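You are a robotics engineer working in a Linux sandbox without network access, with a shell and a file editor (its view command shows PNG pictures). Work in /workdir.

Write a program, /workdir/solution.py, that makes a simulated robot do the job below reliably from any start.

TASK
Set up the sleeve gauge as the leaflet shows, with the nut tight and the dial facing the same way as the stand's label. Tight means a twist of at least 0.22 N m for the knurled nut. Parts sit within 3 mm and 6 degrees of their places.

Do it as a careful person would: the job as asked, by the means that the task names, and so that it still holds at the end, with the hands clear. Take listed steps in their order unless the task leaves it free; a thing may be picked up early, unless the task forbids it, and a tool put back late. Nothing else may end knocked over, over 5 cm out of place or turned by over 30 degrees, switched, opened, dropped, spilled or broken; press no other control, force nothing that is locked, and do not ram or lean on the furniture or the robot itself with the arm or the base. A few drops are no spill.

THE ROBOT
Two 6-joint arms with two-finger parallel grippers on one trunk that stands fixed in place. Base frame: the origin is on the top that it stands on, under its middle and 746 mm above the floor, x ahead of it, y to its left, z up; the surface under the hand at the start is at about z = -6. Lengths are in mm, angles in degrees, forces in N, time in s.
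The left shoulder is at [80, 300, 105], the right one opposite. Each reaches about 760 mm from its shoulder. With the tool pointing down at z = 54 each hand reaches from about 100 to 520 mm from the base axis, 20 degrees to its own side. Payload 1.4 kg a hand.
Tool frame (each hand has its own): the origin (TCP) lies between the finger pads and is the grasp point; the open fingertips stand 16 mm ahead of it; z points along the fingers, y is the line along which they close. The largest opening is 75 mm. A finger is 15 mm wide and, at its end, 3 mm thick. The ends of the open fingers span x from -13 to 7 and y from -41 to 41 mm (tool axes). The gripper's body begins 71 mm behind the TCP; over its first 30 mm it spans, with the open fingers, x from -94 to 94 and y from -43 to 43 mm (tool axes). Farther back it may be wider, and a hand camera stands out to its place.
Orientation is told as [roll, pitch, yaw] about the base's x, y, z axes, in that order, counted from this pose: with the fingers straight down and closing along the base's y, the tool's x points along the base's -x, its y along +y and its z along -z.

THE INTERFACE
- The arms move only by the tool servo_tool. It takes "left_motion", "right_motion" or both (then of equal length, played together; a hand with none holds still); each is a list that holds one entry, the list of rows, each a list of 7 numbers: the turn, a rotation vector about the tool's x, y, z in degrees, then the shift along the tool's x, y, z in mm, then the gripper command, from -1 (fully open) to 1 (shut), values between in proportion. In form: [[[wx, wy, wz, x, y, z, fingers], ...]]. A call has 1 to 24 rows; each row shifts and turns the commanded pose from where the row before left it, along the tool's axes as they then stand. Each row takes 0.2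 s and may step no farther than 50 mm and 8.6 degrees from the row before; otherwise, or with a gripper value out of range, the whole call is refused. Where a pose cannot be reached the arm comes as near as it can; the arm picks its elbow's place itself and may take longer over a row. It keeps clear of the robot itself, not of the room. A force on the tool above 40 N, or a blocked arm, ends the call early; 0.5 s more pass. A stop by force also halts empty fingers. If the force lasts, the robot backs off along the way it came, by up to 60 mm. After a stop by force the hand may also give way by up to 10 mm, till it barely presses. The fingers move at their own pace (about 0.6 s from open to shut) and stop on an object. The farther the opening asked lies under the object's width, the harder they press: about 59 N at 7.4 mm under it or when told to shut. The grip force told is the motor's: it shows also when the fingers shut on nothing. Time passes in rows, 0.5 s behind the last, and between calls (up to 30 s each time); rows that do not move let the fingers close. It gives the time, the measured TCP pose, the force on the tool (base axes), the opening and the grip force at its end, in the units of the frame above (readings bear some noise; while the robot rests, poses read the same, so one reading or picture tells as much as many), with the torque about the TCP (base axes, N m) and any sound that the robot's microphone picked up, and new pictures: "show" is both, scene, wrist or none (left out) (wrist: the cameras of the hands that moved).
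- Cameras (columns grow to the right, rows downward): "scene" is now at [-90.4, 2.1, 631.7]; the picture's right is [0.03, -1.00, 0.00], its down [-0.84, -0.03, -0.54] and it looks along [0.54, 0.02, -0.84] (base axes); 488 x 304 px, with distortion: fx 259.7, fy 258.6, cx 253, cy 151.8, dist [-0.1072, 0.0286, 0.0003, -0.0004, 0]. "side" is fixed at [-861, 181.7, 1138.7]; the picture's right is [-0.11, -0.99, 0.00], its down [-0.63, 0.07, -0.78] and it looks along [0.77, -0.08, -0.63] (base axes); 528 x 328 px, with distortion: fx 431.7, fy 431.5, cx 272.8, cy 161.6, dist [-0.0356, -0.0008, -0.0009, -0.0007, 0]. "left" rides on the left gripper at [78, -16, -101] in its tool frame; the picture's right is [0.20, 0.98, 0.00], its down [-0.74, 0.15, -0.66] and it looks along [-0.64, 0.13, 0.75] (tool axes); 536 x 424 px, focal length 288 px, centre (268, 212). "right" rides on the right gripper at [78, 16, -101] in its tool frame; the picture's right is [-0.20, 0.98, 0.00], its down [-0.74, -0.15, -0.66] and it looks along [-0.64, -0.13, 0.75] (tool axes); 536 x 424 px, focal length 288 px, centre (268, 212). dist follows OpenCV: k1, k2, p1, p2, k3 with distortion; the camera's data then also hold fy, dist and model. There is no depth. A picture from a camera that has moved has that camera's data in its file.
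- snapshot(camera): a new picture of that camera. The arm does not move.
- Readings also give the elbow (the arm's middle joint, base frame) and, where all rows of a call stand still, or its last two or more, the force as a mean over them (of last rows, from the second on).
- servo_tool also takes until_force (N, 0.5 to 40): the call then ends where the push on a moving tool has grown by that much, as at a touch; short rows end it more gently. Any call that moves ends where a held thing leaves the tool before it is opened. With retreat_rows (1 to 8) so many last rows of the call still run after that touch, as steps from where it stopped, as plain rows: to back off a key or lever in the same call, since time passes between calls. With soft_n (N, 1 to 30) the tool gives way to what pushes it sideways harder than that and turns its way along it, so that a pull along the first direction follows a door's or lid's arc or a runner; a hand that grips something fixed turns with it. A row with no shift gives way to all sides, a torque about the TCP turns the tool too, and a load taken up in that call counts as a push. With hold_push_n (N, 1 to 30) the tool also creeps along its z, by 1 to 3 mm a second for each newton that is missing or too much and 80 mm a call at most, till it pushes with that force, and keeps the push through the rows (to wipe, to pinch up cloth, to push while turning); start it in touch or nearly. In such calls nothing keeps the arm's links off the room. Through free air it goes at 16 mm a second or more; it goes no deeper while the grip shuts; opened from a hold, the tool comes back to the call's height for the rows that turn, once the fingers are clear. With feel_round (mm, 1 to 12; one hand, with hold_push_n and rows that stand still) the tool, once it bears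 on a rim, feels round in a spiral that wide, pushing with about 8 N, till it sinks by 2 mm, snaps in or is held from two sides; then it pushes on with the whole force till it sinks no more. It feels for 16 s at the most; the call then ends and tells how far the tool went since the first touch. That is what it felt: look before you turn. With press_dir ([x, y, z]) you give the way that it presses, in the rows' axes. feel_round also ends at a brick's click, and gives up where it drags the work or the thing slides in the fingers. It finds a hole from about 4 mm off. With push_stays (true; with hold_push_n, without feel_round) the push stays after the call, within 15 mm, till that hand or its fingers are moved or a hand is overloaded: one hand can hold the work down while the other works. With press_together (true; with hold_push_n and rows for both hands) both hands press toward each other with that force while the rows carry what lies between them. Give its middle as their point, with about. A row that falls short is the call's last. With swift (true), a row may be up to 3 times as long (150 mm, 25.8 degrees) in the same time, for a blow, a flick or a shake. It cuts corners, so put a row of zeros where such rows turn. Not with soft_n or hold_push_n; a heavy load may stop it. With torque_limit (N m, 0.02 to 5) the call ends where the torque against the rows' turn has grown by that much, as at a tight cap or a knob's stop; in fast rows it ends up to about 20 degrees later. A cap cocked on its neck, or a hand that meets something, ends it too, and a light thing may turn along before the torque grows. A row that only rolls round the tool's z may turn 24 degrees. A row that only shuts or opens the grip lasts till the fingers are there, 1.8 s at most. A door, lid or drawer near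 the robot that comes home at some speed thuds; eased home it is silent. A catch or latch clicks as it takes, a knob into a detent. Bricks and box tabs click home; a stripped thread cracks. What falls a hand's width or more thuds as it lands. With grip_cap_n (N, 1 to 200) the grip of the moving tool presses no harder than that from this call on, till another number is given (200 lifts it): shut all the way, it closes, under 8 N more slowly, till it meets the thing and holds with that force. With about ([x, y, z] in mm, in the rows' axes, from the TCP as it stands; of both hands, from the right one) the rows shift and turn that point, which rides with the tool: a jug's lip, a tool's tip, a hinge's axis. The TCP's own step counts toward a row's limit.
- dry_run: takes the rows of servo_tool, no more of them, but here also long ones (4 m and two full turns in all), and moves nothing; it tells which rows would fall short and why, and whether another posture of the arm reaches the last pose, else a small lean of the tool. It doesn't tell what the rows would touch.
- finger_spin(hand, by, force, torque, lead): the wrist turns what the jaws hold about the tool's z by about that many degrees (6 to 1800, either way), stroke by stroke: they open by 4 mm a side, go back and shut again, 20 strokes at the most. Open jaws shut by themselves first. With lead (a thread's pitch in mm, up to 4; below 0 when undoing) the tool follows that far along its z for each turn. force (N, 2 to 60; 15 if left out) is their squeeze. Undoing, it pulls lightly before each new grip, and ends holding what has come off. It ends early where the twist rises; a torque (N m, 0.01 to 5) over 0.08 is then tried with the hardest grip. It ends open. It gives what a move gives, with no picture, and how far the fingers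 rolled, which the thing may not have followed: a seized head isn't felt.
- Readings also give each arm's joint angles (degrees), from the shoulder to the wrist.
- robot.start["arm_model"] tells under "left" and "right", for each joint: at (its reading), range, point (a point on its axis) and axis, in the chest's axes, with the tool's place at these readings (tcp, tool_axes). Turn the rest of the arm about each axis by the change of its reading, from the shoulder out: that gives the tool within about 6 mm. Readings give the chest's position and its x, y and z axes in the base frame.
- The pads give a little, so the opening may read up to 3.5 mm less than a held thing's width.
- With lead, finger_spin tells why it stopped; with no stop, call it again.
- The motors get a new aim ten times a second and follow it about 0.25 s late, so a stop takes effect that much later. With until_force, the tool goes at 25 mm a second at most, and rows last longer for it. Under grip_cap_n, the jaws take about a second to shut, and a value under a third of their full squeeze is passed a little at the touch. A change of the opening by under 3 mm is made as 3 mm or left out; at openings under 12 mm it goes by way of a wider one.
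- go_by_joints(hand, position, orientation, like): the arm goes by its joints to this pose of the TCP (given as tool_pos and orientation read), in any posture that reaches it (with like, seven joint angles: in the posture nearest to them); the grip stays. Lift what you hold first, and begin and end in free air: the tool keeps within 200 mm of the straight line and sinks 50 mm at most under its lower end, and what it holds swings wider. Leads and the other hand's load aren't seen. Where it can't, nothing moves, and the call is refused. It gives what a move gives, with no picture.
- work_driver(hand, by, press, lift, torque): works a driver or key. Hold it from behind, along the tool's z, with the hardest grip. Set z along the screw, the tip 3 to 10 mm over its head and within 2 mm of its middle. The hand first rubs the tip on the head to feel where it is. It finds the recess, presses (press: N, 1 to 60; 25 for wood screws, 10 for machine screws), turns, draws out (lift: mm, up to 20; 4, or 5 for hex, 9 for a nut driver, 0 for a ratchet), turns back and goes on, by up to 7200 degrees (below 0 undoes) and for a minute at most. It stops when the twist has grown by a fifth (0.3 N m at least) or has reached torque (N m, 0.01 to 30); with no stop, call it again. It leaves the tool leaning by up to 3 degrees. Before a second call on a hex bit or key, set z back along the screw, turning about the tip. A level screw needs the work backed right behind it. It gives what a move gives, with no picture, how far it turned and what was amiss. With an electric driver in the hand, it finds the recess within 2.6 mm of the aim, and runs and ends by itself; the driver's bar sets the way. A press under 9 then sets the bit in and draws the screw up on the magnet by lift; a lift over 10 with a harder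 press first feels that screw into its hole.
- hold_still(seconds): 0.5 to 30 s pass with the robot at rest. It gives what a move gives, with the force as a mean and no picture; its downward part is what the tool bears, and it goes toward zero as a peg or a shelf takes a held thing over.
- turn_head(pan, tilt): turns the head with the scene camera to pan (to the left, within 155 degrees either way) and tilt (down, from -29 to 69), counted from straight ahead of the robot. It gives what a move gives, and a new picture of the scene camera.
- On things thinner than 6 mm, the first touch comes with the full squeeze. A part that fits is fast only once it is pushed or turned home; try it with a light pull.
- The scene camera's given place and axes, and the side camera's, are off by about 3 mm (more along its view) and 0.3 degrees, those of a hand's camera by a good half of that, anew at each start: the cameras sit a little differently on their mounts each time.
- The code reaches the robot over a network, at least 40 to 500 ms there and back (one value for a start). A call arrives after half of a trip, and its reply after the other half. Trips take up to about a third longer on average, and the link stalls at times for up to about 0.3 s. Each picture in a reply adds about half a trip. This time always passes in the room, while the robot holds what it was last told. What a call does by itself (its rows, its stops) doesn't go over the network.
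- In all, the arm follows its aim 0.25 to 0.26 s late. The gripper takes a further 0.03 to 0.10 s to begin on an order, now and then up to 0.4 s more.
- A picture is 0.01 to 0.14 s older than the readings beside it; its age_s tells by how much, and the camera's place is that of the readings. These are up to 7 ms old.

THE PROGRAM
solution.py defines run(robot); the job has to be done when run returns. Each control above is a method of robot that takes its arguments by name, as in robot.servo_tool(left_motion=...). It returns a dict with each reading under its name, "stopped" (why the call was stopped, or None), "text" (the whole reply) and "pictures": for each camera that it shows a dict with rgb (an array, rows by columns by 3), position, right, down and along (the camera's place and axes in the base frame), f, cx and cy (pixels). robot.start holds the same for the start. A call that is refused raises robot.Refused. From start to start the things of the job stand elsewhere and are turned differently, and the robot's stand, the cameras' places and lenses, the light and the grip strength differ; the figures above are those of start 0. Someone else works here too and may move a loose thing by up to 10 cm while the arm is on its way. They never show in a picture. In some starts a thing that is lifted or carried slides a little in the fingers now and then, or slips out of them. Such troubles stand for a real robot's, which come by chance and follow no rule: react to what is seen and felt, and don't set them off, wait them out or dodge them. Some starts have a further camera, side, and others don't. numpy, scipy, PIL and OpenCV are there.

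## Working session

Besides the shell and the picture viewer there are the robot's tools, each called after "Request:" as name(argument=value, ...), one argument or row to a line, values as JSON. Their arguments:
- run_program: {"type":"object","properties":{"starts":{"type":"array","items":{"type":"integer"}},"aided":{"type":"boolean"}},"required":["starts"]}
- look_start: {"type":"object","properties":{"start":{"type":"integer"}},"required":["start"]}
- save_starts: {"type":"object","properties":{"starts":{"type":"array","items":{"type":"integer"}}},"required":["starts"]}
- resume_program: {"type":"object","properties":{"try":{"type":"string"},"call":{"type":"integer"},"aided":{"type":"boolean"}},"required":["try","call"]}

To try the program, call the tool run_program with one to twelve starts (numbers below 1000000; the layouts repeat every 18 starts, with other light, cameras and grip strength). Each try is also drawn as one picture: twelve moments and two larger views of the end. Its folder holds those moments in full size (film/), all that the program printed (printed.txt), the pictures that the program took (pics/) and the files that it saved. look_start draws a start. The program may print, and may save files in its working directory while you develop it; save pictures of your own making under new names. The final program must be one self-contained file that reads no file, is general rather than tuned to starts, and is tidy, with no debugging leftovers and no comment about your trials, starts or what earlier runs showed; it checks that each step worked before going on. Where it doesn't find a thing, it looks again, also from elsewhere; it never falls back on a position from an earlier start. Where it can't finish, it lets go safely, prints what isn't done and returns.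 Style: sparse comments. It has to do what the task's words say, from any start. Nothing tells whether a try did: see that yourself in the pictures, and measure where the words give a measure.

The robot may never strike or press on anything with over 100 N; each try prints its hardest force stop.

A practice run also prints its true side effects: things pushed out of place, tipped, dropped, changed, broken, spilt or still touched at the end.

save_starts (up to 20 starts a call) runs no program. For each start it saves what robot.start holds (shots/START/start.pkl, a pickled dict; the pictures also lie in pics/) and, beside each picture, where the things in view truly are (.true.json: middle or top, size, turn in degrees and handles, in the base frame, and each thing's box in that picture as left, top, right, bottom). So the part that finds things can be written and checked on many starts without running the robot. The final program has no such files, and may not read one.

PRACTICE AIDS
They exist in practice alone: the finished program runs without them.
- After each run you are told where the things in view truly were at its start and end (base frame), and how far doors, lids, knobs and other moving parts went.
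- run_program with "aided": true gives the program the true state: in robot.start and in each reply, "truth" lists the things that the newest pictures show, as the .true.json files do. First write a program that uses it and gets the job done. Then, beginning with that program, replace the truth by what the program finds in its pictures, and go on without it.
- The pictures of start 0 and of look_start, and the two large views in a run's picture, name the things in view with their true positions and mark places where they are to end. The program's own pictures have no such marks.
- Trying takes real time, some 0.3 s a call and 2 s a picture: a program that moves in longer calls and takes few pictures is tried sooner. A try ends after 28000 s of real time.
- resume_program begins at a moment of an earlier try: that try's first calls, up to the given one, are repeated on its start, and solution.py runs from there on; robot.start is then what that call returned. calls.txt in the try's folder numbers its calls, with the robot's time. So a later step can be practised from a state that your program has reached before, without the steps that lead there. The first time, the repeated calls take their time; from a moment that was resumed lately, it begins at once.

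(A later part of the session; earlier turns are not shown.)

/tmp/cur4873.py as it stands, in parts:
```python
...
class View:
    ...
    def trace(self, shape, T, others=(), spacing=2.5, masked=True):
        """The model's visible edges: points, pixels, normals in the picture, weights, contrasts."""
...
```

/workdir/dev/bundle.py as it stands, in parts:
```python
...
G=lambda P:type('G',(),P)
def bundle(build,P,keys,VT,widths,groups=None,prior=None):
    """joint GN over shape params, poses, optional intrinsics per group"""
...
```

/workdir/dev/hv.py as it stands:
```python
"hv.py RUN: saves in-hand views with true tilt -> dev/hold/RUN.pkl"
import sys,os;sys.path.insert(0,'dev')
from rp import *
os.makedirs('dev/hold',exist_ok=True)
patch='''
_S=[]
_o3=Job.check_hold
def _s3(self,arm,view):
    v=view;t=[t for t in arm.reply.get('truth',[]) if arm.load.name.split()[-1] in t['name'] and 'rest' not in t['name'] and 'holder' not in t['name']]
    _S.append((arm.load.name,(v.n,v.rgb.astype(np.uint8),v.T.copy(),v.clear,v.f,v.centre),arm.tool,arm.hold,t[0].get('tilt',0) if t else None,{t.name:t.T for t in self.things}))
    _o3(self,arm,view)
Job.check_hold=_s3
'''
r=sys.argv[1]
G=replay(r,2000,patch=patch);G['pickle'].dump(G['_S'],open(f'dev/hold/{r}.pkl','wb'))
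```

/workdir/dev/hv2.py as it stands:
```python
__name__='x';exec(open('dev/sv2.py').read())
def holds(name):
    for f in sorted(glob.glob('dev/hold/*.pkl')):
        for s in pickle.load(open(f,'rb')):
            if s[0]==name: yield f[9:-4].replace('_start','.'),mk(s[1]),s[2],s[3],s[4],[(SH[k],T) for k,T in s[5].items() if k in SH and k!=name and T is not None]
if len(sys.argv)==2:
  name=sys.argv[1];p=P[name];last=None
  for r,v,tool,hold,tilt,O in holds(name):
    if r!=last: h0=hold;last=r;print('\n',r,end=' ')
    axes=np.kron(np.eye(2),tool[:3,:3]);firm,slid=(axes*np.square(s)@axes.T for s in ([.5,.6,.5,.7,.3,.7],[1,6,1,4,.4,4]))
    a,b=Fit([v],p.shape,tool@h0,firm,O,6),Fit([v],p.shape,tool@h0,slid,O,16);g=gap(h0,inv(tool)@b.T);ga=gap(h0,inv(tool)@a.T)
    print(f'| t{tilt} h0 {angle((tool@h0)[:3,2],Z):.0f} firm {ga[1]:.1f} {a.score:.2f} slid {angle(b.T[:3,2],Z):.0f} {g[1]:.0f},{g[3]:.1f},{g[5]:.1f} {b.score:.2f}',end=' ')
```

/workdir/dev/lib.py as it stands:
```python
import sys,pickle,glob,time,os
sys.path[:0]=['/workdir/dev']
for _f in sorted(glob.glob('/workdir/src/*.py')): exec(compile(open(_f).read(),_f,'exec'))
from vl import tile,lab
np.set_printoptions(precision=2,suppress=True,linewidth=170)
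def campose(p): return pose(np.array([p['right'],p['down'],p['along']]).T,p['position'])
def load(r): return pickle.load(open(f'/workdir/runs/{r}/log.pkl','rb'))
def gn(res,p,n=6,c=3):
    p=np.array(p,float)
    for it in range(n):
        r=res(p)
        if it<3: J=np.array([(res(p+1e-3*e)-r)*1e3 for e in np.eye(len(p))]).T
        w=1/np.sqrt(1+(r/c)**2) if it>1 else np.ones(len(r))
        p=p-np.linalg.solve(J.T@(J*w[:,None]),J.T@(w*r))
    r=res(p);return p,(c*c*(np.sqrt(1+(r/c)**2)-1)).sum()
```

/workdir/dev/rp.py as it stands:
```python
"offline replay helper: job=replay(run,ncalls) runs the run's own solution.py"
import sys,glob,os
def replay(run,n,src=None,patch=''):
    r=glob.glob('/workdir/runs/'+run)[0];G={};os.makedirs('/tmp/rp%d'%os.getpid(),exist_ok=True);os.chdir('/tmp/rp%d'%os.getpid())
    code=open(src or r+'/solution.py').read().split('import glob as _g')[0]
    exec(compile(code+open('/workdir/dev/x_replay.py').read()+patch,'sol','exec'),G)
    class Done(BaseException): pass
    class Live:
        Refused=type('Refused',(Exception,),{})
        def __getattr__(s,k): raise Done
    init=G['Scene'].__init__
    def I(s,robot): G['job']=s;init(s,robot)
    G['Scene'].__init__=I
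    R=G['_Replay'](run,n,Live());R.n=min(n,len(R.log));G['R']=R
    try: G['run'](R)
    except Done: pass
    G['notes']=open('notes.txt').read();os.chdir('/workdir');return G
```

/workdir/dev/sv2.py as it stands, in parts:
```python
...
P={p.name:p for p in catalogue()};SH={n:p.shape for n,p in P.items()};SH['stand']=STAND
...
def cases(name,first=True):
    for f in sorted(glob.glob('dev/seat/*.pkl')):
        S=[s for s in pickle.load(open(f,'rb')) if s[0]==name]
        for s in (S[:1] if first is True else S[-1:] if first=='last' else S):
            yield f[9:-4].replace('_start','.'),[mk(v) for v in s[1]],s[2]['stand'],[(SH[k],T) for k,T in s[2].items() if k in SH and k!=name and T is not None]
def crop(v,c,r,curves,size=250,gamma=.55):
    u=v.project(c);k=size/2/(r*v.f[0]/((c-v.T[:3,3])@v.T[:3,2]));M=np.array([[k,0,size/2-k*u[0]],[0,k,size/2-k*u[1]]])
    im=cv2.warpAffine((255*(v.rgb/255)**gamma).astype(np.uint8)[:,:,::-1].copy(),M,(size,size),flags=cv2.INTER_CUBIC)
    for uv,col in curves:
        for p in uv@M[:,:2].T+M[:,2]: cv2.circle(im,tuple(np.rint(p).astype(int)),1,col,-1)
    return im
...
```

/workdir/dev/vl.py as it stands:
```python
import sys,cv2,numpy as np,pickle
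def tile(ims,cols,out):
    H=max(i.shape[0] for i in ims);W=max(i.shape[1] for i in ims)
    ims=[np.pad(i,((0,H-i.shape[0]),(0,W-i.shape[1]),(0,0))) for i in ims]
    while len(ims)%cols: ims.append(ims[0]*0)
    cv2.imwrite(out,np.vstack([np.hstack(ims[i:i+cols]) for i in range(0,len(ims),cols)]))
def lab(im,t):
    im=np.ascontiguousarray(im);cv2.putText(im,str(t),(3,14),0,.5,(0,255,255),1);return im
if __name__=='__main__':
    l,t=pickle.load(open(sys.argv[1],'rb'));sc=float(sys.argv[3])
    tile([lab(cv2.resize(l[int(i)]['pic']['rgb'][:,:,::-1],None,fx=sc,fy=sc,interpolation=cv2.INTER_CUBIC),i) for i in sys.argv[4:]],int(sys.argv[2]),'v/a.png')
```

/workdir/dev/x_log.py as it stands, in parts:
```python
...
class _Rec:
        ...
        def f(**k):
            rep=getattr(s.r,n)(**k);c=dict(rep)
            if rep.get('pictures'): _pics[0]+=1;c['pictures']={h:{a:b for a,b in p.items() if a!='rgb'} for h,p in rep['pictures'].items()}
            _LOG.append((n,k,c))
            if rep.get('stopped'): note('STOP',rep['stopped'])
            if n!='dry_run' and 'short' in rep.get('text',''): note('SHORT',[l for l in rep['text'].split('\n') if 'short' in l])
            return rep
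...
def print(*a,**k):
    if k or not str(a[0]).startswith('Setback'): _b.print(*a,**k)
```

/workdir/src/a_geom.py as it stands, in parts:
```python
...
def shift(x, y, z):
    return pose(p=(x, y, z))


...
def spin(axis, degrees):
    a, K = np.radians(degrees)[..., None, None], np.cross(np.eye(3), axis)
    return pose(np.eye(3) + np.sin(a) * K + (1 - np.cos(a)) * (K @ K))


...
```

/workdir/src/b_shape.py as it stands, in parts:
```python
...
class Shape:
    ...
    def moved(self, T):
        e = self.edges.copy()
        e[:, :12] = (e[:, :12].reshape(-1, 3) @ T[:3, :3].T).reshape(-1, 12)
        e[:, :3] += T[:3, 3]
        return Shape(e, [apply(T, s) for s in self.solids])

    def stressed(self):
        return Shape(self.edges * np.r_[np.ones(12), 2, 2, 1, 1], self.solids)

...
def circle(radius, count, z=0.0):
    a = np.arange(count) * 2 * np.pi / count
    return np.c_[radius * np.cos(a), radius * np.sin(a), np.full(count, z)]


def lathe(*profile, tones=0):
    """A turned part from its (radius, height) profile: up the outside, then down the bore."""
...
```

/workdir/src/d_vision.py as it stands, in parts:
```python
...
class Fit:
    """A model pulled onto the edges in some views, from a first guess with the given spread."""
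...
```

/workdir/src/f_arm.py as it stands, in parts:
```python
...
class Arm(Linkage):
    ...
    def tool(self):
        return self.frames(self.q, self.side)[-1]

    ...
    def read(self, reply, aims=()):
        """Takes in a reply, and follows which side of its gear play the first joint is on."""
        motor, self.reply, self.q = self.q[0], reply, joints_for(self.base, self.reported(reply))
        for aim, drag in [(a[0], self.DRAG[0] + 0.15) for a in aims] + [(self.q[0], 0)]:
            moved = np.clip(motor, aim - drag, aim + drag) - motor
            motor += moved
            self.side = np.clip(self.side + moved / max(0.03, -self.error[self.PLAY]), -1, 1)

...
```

View /workdir/v/a.png

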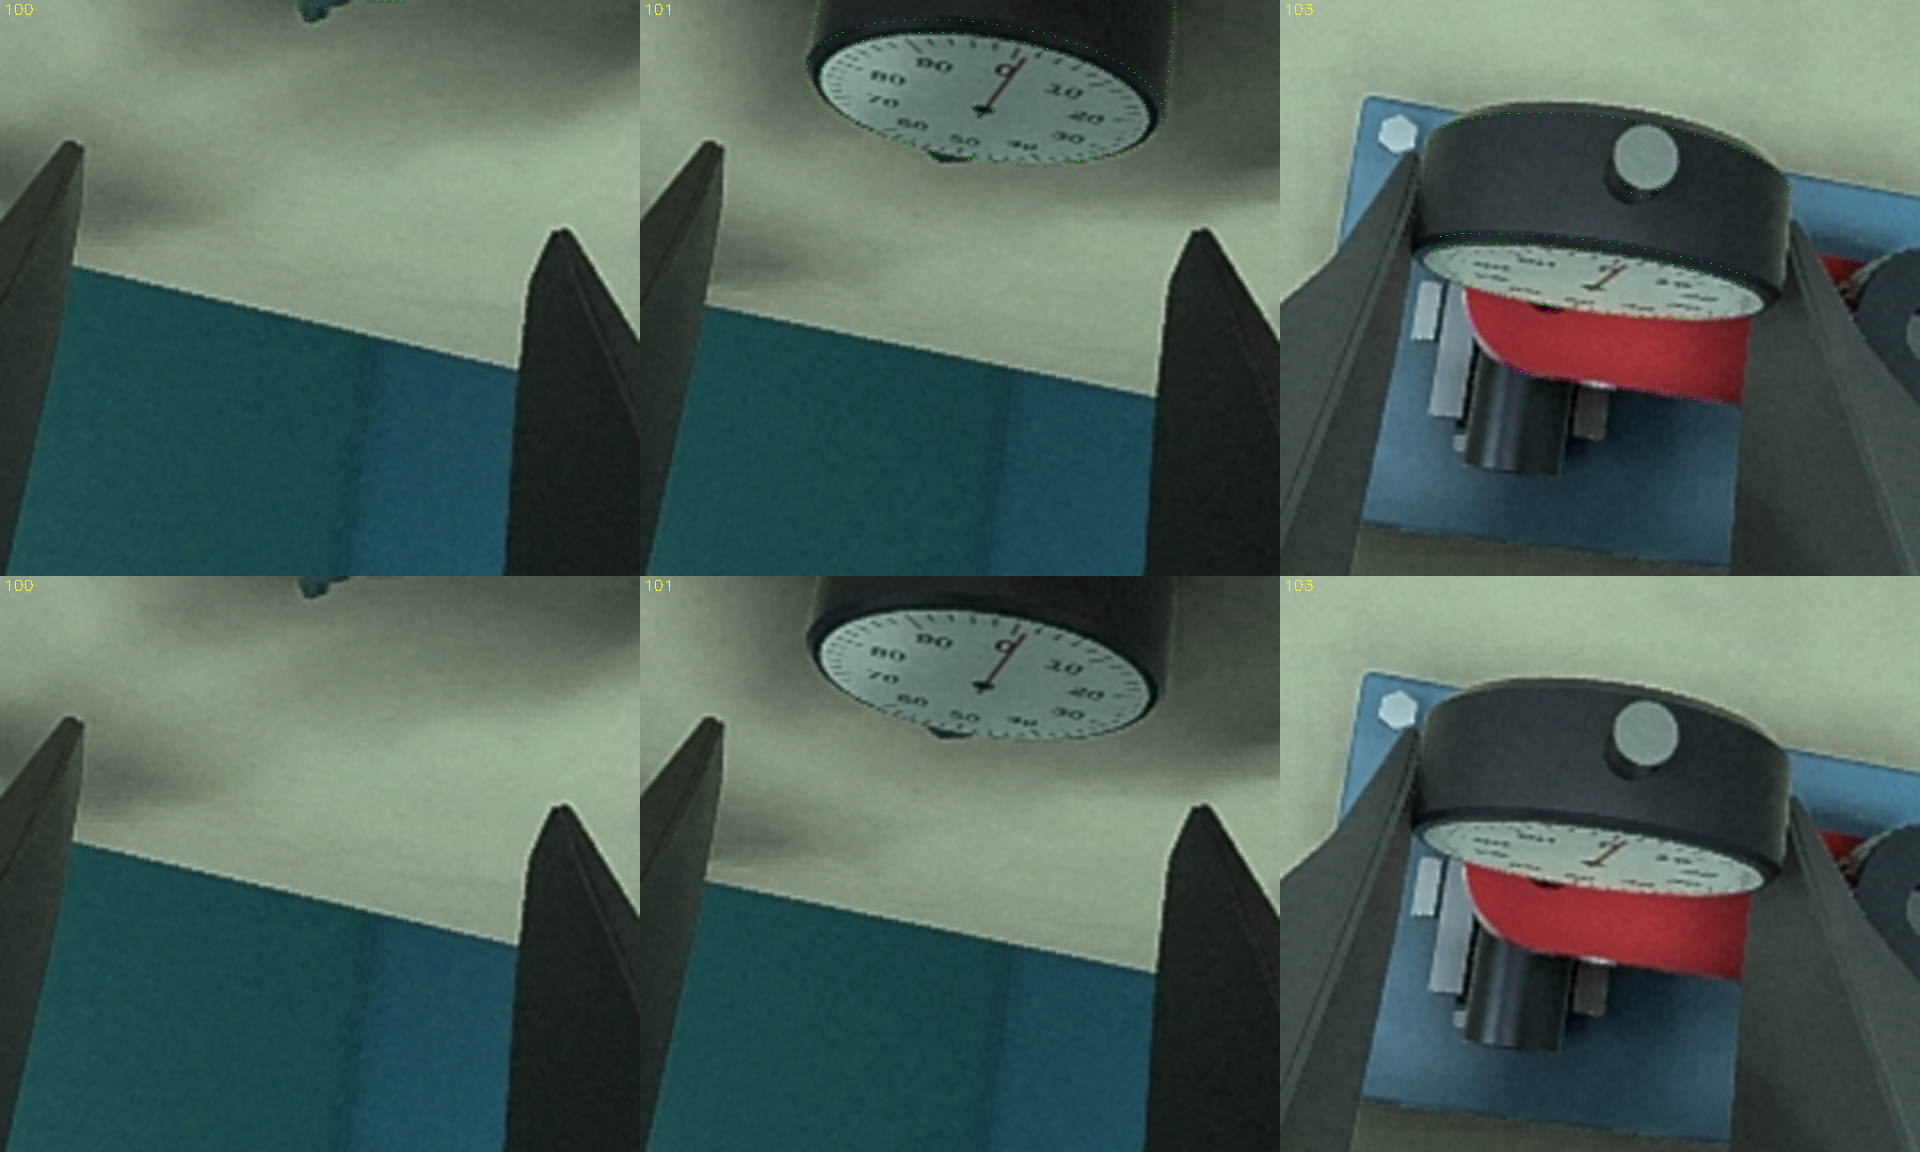

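```bash
cd /workdir && export OMP_NUM_THREADS=1; cat dev/bundle.py dev/sv2.py | head -70; cat src/b_shape.py | sed -n '1,111p'; python - <<'E'
import sys,glob,cv2,pickle,numpy as np
sys.path[:0]=['/workdir/dev']
from vl import tile,lab
ims=[]
for r,ns in (('029_start46',(93,94,95,96,97,100,101,103,113,114,115)),('029_start45',(93,))):
    r='runs/'+r
    F=pickle.load(open(r+'/log.pkl','rb'))[2];P=[f for f in sorted(glob.glob(r+'/pics/*.png'),key=lambda f:int(f.split('/')[-1].split('_')[0])) if '/000_' not in f]
    ids=[k for k in F[ns[0]]]
    dial=[k for k in F[97 if '46' in r else 94]][0]
    for n in ns:
        if dial not in F.get(n,{}): continue
        s,uv=F[n][dial];c=((uv.min(0)+uv.max(0))/2).astype(int);h=int((uv.max(0)-uv.min(0)).max()/2+10)
        im=cv2.copyMakeBorder(cv2.imread(P[n-1]),200,200,200,200,0)[200+c[1]-h:200+c[1]+h,200+c[0]-h:200+c[0]+h];sc=480/(2*h)
        im=cv2.resize(im,(480,480),interpolation=cv2.INTER_CUBIC)
        for u in ((uv-(c-h)+.5)*sc-.5).round().astype(int): cv2.circle(im,tuple(map(int,u)),1,(255,0,255),-1)
        ims.append(lab(im,str(n)))
tile(ims,4,'/workdir/v/a.png')
E
```

```text
from stand0 import *
from scipy.spatial import cKDTree
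G=lambda P:type('G',(),P)
def bundle(build,P,keys,VT,widths,groups=None,prior=None):
    """joint GN over shape params, poses, optional intrinsics per group"""
    ng=0 if groups is None else max(groups)+1;K=np.zeros((ng,4));base=[(v.f.copy(),v.centre.copy()) for v,T in VT];T0=[T for v,T in VT]
    pr=np.diag(np.array(prior if prior else [9,9,9,30,30,30.])**-2.)
    for wd in widths:
        sh=build(G(P));tree=cKDTree(sh.edges[:,:3]);D=[]
        for k in keys:
            for e in(1e-4,-1e-4):
                s2=build(G({**P,k:P[k]+e}))
                if len(s2.edges)==len(sh.edges): D.append((s2.edges[:,:3]-sh.edges[:,:3])/e);break
            else: D.append(sh.edges[:,:3]*0)
        D=np.array(D).reshape(len(keys),len(sh.edges),3);n=len(keys)+4*ng;H=np.eye(n)*2.;b=np.zeros(n);keep=[];sc=[]
        for j,(v,T) in enumerate(VT):
            p,uv,nn,w,ct=v.trace(sh,T,spacing=1.5);o,s=v.edges_near(uv,nn,ct,2*wd+1.5);idx=tree.query(p)[1]
            m=s*np.exp(-.5*(o/wd)**2);sh_=w[:,None]*m/(m.sum(1,keepdims=True)+.25);W=sh_.sum(1);r=(sh_*o).sum(1);sc.append(w@m.max(1)/w.sum())
            wp=apply(T,p);sl=np.stack([((v.project(wp+.1*a)-uv)*nn).sum(1)*10 for a in(X,Y,Z)],1)
            Jp=np.c_[np.radians(np.cross(wp-T[:3,3],sl)),sl];Js=np.zeros((len(p),n))
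            Js[:,:len(keys)]=((D[:,idx]@T[:3,:3].T)*sl).sum(2).T
            if ng:
                xy=(uv-v.centre)/v.f;a=len(keys)+4*groups[j];rad=(xy*nn).sum(1)
                Js[:,a:a+4]=np.c_[rad,nn,rad*(xy**2).sum(1)]
            A=np.linalg.inv(Jp.T@(Jp*W[:,None])+pr);B=Jp.T@(Js*W[:,None]);c=Jp.T@r-pr@gap(T0[j],T)
            H+=Js.T@(Js*W[:,None])-B.T@A@B;b+=Js.T@r-B.T@A@c;keep.append((A,B,c))
        d=np.linalg.solve(H,b)*1.3
        for k,x in zip(keys,d): P[k]=round(float(P[k]+x),3)
        K+=d[len(keys):].reshape(ng,4)
        for j,(A,B,c) in enumerate(keep):
            v,T=VT[j];VT[j]=(v,nudge(T,A@(c*1.3-B@d)))
            if ng: k=K[groups[j]];v.f=base[j][0]+k[0];v.centre=base[j][1]+k[1:3];v.dist[0]=k[3]/288
    print({k:round(P[k],2) for k in keys},'score',np.mean(sc).round(3),np.min(sc).round(2))
    if ng: print(K.T)
    return sc
exec(open('dev/lib.py').read())
P={p.name:p for p in catalogue()};SH={n:p.shape for n,p in P.items()};SH['stand']=STAND
def mk(v):
    n,rgb,T,clear,f,c=v;w=View(dict(rgb=rgb,right=X,down=Y,along=Z,position=0*X,f=f[0],cx=c[0]+.5,cy=c[1]+.5));w.T=T;w.clear=clear;w.n=n;return w
def cases(name,first=True):
    for f in sorted(glob.glob('dev/seat/*.pkl')):
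        S=[s for s in pickle.load(open(f,'rb')) if s[0]==name]
        for s in (S[:1] if first is True else S[-1:] if first=='last' else S):
            yield f[9:-4].replace('_start','.'),[mk(v) for v in s[1]],s[2]['stand'],[(SH[k],T) for k,T in s[2].items() if k in SH and k!=name and T is not None]
def crop(v,c,r,curves,size=250,gamma=.55):
    u=v.project(c);k=size/2/(r*v.f[0]/((c-v.T[:3,3])@v.T[:3,2]));M=np.array([[k,0,size/2-k*u[0]],[0,k,size/2-k*u[1]]])
    im=cv2.warpAffine((255*(v.rgb/255)**gamma).astype(np.uint8)[:,:,::-1].copy(),M,(size,size),flags=cv2.INTER_CUBIC)
    for uv,col in curves:
        for p in uv@M[:,:2].T+M[:,2]: cv2.circle(im,tuple(np.rint(p).astype(int)),1,col,-1)
    return im
if __name__=='__main__':
    name=sys.argv[1];p=P[name];rows=[]
    for r,V,S,O in list(cases(name,'last' if len(sys.argv)>2 else True))[-5:]:
        T=S@p.seat;ims=[crop(v,T[:3,3],p.radius*1.5,[(v.trace(p.shape,T,O,4)[1],(0,255,0))]) for v in V];cv2.putText(ims[0],r,(3,14),0,.5,(0,255,255));rows.append(np.vstack(ims))
    cv2.imwrite('v/a.png',np.hstack(rows))


# ------------------------------------------------------------ part models

class Shape:
    """Sampled edges and the convex solids that can hide them. An edge holds its point, its tangent,
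    the normals of the faces to its right and left, its weights as a crease and as an outline, and
    the two faces' tones (-1 black, 1 white, 0 unknown)."""

    def __init__(self, edges, solids):
        self.edges, self.solids = np.array(edges, float).reshape(-1, 16), solids
        self.corners = np.vstack(solids) if solids else np.zeros((0, 3))

    def planes(self):
        return [np.unique(ConvexHull(s).equations.round(5), axis=0) for s in self.solids]

    def __add__(self, other):
        return Shape(np.vstack([self.edges, other.edges]), self.solids + other.solids)

    def moved(self, T):
        e = self.edges.copy()
        e[:, :12] = (e[:, :12].reshape(-1, 3) @ T[:3, :3].T).reshape(-1, 12)
        e[:, :3] += T[:3, 3]
        return Shape(e, [apply(T, s) for s in self.solids])

    def stressed(self):
        return Shape(self.edges * np.r_[np.ones(12), 2, 2, 1, 1], self.solids)

    def holds(self, points):
        return np.any([(points @ p[:, :3].T + p[:, 3]).max(1) < -0.5 for p in self.planes], 0)

    def hides(self, points, eye, grow=-0.3):
        hidden = np.zeros(len(points), bool)
        for planes in self.planes:
            outside = points @ planes[:, :3].T + planes[:, 3] - grow
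            rate = (eye - points) @ planes[:, :3].T
            at = -outside / np.where(abs(rate) < 1e-9, 1e-9, rate)
            enter = np.where(rate < 0, at, 0).max(1, initial=0)
            leave = np.where(rate >= 0, at, 1).min(1, initial=1)
            hidden |= enter < leave
        return hidden

    def visible(self, eye):
        """Points, tangents, weights and expected contrasts of the edges seen from eye."""
        e = self.edges
        ray = eye - e[:, :3]
        a, b = (ray * e[:, 6:9]).sum(1) > 0, (ray * e[:, 9:12]).sum(1) > 0
        weight = np.where(a ^ b, e[:, 13], e[:, 12] * (a & b))
        keep = np.flatnonzero(weight > 0)
        keep = keep[~self.hides(e[keep, :3], eye)]
        return e[keep, :3], e[keep, 3:6], weight[keep], (a * e[:, 14] - b * e[:, 15])[keep]


def edge(p, q, right, left, crease=0.6, tone=0):
    p, q = np.asarray(p, float), np.asarray(q, float)
    n = max(1, round(norm(q - p) / 1.5))
    rest = np.r_[unit(q - p), right, left, crease, 1, tone, tone]
    return list(np.c_[p + np.outer((np.arange(n) + 0.5) / n, q - p), np.tile(rest, (n, 1))])


def circle(radius, count, z=0.0):
    a = np.arange(count) * 2 * np.pi / count
    return np.c_[radius * np.cos(a), radius * np.sin(a), np.full(count, z)]


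def lathe(*profile, tones=0):
    """A turned part from its (radius, height) profile: up the outside, then down the bore."""
    P = np.array(profile, float)
    step = np.roll(P, -1, 0) - P
    normals, tones = unit(np.c_[step[:, 1], -step[:, 0]]), np.broadcast_to(tones, len(P))
    edges, solids = [], []
    for k in np.flatnonzero(P[:, 0]):
        (r, z), (dr, dz), before, n = P[k], step[k], normals[k - 1], normals[k]
        for u in circle(1, max(12, round(r * 4.2))):
            edges.append(np.r_[u * r + Z * z, -u[1], u[0], 0, u * before[0] + Z * before[1],
                               u * n[0] + Z * n[1], 0.6, 1, tones[k - 1], tones[k]])
        if dz > 0:
            solids.append(np.vstack([circle(r, 20, z), circle(r + dr, 20, z + dz)]))
        if dz > 1.4:
            ring = circle(1, 96)
            for i in range(0, 96, 2):
                edges += edge(ring[i] * r + Z * z, ring[i] * (r + dr) + Z * (z + dz),
                              ring[i + 1] * n[0] + Z * n[1], ring[i - 1] * n[0] + Z * n[1], 0, tones[k])
    return Shape(edges, solids)


def tube(bore, radius, z0, z1, tones=0):
    return lathe((bore, z0), (radius, z0), (radius, z1), (bore, z1), tones=tones)


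def hole(x, radius, z0, z1):
    edges = tube(radius, radius + 1, z0, z1).edges
    return Shape(edges[norm(edges[:, :2], axis=1) < radius + 0.5], []).moved(shift(x, 0, 0))


def prism(outline, z0, z1, pieces=None):
    """An anticlockwise outline drawn up from z0 to z1; pieces lists its convex parts."""
    P = np.c_[np.array(outline, float)[:, :2], np.zeros(len(outline))]
    Q = np.roll(P, -1, 0)
    normals = unit(np.cross(Q - P, Z))
    edges = []
    for p, q, n, before in zip(P, Q, normals, np.roll(normals, 1, 0)):
        edges += edge(p + Z * z0, q + Z * z0, -Z, n) + edge(p + Z * z1, q + Z * z1, n, Z)
        edges += edge(p + Z * z0, p + Z * z1, n, before, 0.6 * (n @ before < 0.85))
    pieces = pieces or [list(range(len(P)))]
    return Shape(edges, [np.vstack([P[i] + Z * z0, P[i] + Z * z1]) for i in pieces])


def box(x, y, length, width, z0, z1):
    return prism(np.array([[-1, -1], [1, -1], [1, 1], [-1, 1]]) * [length / 2, width / 2] + [x, y], z0, z1)
```

View /workdir/v/a.png

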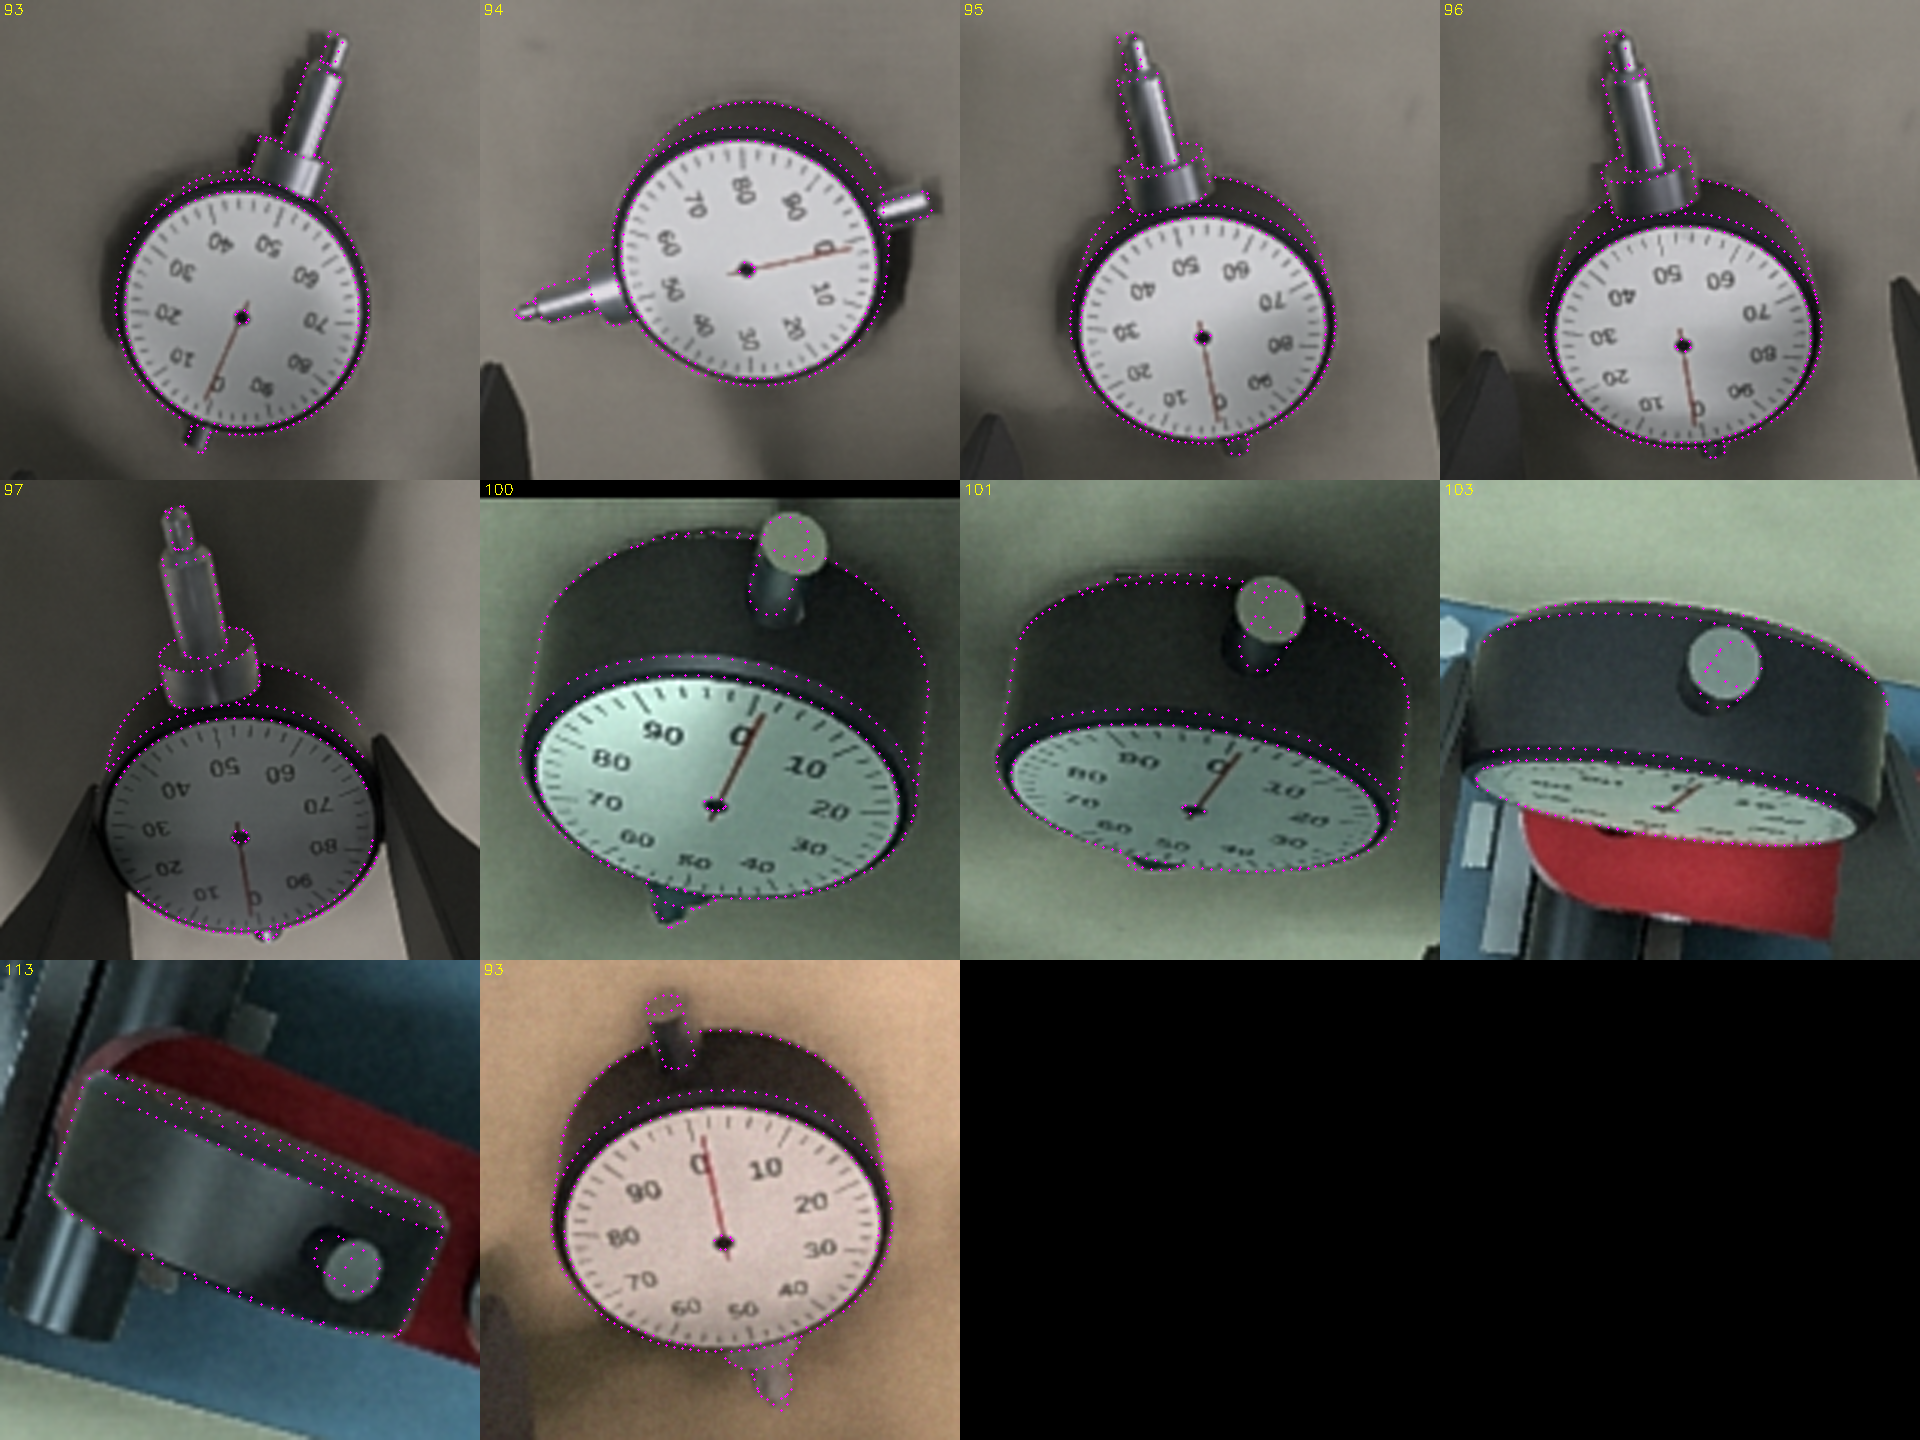

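```bash
cd /workdir && export OMP_NUM_THREADS=1; (python dev/hv.py 029_start45 & python dev/hv.py 029_start46; wait) 2>&1 | tail -3; ls dev/hold dev/seat; cat src/d_vision.py | sed -n '/^class Fit/,$p'
```

```text
The gauge is set up.
The gauge is set up.
dev/hold:
024_start12.pkl
024_start16.pkl
024_start17.pkl
024_start5.pkl
024_start8.pkl
024_start9.pkl
025_start18.jt
025_start18.pkl
025_start19.jt
025_start19.pkl
025_start20.jt
025_start20.pkl
025_start21.jt
025_start21.pkl
025_start22.jt
025_start22.pkl
025_start24.jt
025_start24.pkl
026_start25.jt
026_start28.jt
026_start29.jt
026_start31.jt
026_start32.jt
026_start33.jt
029_start45.pkl
029_start46.pkl

dev/seat:
022_start11.pkl
022_start13.pkl
022_start6.pkl
022_start7.pkl
023_start10.pkl
023_start11.pkl
023_start15.pkl
023_start5.pkl
023_start8.pkl
023_start9.pkl
class Fit:
    """A model pulled onto the edges in some views, from a first guess with the given spread."""

    def __init__(self, views, shape, guess, spread, others=(), reach=8):
        spread = np.asarray(spread, float)
        prior = np.diag(spread ** -2.0) if spread.ndim == 1 else np.linalg.inv(spread)
        self.T, self.size = guess, norm(shape.edges[:, :3], axis=1).max()
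        self.score, self.count, self.information = 0.0, 0, np.zeros((6, 6))
        width = reach / 2
        while True:
            traces = [(view, *view.trace(shape, self.T, others)) for view in views]
            traces = [(*t, *t[0].edges_near(t[2], t[3], t[5], 2 * width + 1.5)) for t in traces if len(t[1]) > 3]
            if not traces:
                return
            for _ in range(4):
                pull = self.weigh(traces, width)
                step = np.linalg.solve(self.information + prior, pull - prior @ gap(guess, self.T))
                self.T = nudge(self.T, step)
            if width <= 0.8:
                break
            width = max(0.8, width * 0.55)
        self.weigh(traces, 1.0)

    def doubt(self, view):
        """Covariance of the pose; a model that is a hair off in size is far off in range."""
        ray = np.r_[0, 0, 0, (self.T - view.T)[:3, 3] * 0.4 / self.size]
        return 2 * inv(self.information + np.eye(6) * 1e-4) + np.outer(ray, ray)

    def blend(self, view, expected, covariance):
        """The likeliest pose, given an expected one."""
        return nudge(expected, covariance @ np.linalg.solve(covariance + self.doubt(view), gap(expected, self.T)))

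    def weigh(self, traces, width):
        self.information, pull, found, total, self.count = np.zeros((6, 6)), np.zeros(6), 0.0, 0.0, 0
        for view, points, uv, normals, weight, _, offsets, strengths in traces:
            world = apply(self.T, points)
            now = view.project(world)
            slope = np.stack([((view.project(world + 0.1 * a) - now) * normals).sum(1) * 10 for a in (X, Y, Z)], 1)
            jacobian = np.c_[np.radians(np.cross(world - self.T[:3, 3], slope)), slope]
            miss = offsets - ((now - uv) * normals).sum(1, keepdims=True)
            match = strengths * np.exp(-0.5 * (miss / width) ** 2)
            share = weight[:, None] * match / (match.sum(1, keepdims=True) + 0.25)
            self.information += jacobian.T @ (jacobian * share.sum(1, keepdims=True))
            pull += jacobian.T @ (share * miss).sum(1)
            found, total = found + weight @ match.max(1), total + weight.sum()
            self.count += len(points)
        self.score = found / total
        return pull
```

```bash
cd /workdir && export OMP_NUM_THREADS=1; cat > dev/dl.py <<'E'
import sys;sys.argv=['x'];sys.path.insert(0,'dev')
exec(open('dev/hv2.py').read())
from scipy.spatial import cKDTree
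exec(open('dev/bundle.py').read().split('\n',2)[2])
def build(g):
    case = lathe((0, -9), (g.rb, -9), (g.R, -g.zb), (g.R, g.zf), (g.rf, 9), (1.5, 9), (0, 9), tones=(-1, -1, -1, -1, 1, -1, 0))
    stem = lathe((0, 26), (g.rc, 26), (g.rc, 33), (g.rs, 33), (g.rs, g.ls), (g.rp, g.ls+1.3), (g.rp, g.lp), (0, g.lp))
    cap = lathe((0, 27), (g.rk, 27), (g.rk, g.lk), (0, g.lk))
    return case + (stem.moved(spin(X, 90)) + cap.moved(spin(X, -90))).stressed()
PP=dict(rb=25,R=26.7,zb=6.9,zf=8.3,rf=24.6,rc=7.9,rs=3.9,ls=48,rp=1.8,lp=54.5,rk=3.0,lk=35.3)
H=list(holds('dial'));print(len(H))
sh=build(G(PP))
VT=[(v,Fit([v],sh,tool@hold,[3,3,3,3,3,3],O,6).T) for r,v,tool,hold,tilt,O in H]
for r,V,S,O in cases('dial','last'):
    T=S@shift(25,0,61)@P['dial'].seat
    for v in V:
        f=Fit([v],sh,T,[3]*6,O,8)
        if f.score>.4: VT.append((v,f.T))
print(len(VT))
sc=bundle(build,PP,list(PP),VT,[1.5,1.2,1,1,.8,.8,.8,.8],prior=[2,2,2,1,1,1])
sh=build(G(PP));ims=[crop(v,T[:3,3],52,[(v.trace(sh,T,(),3)[1],(255,0,255))],380) for v,T in VT[::len(VT)//19][:20]]
cv2.imwrite('v/a.png',np.vstack([np.hstack(ims[k:k+5]) for k in range(0,20,5)]))
E
python dev/dl.py
```

```text
65
81
{'rb': 24.72, 'R': 26.61, 'zb': 7.67, 'zf': 7.97, 'rf': 24.56, 'rc': 7.79, 'rs': 3.86, 'ls': 47.54, 'rp': 1.86, 'lp': 53.23, 'rk': 3.51, 'lk': 34.87} score 0.589 0.39
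```

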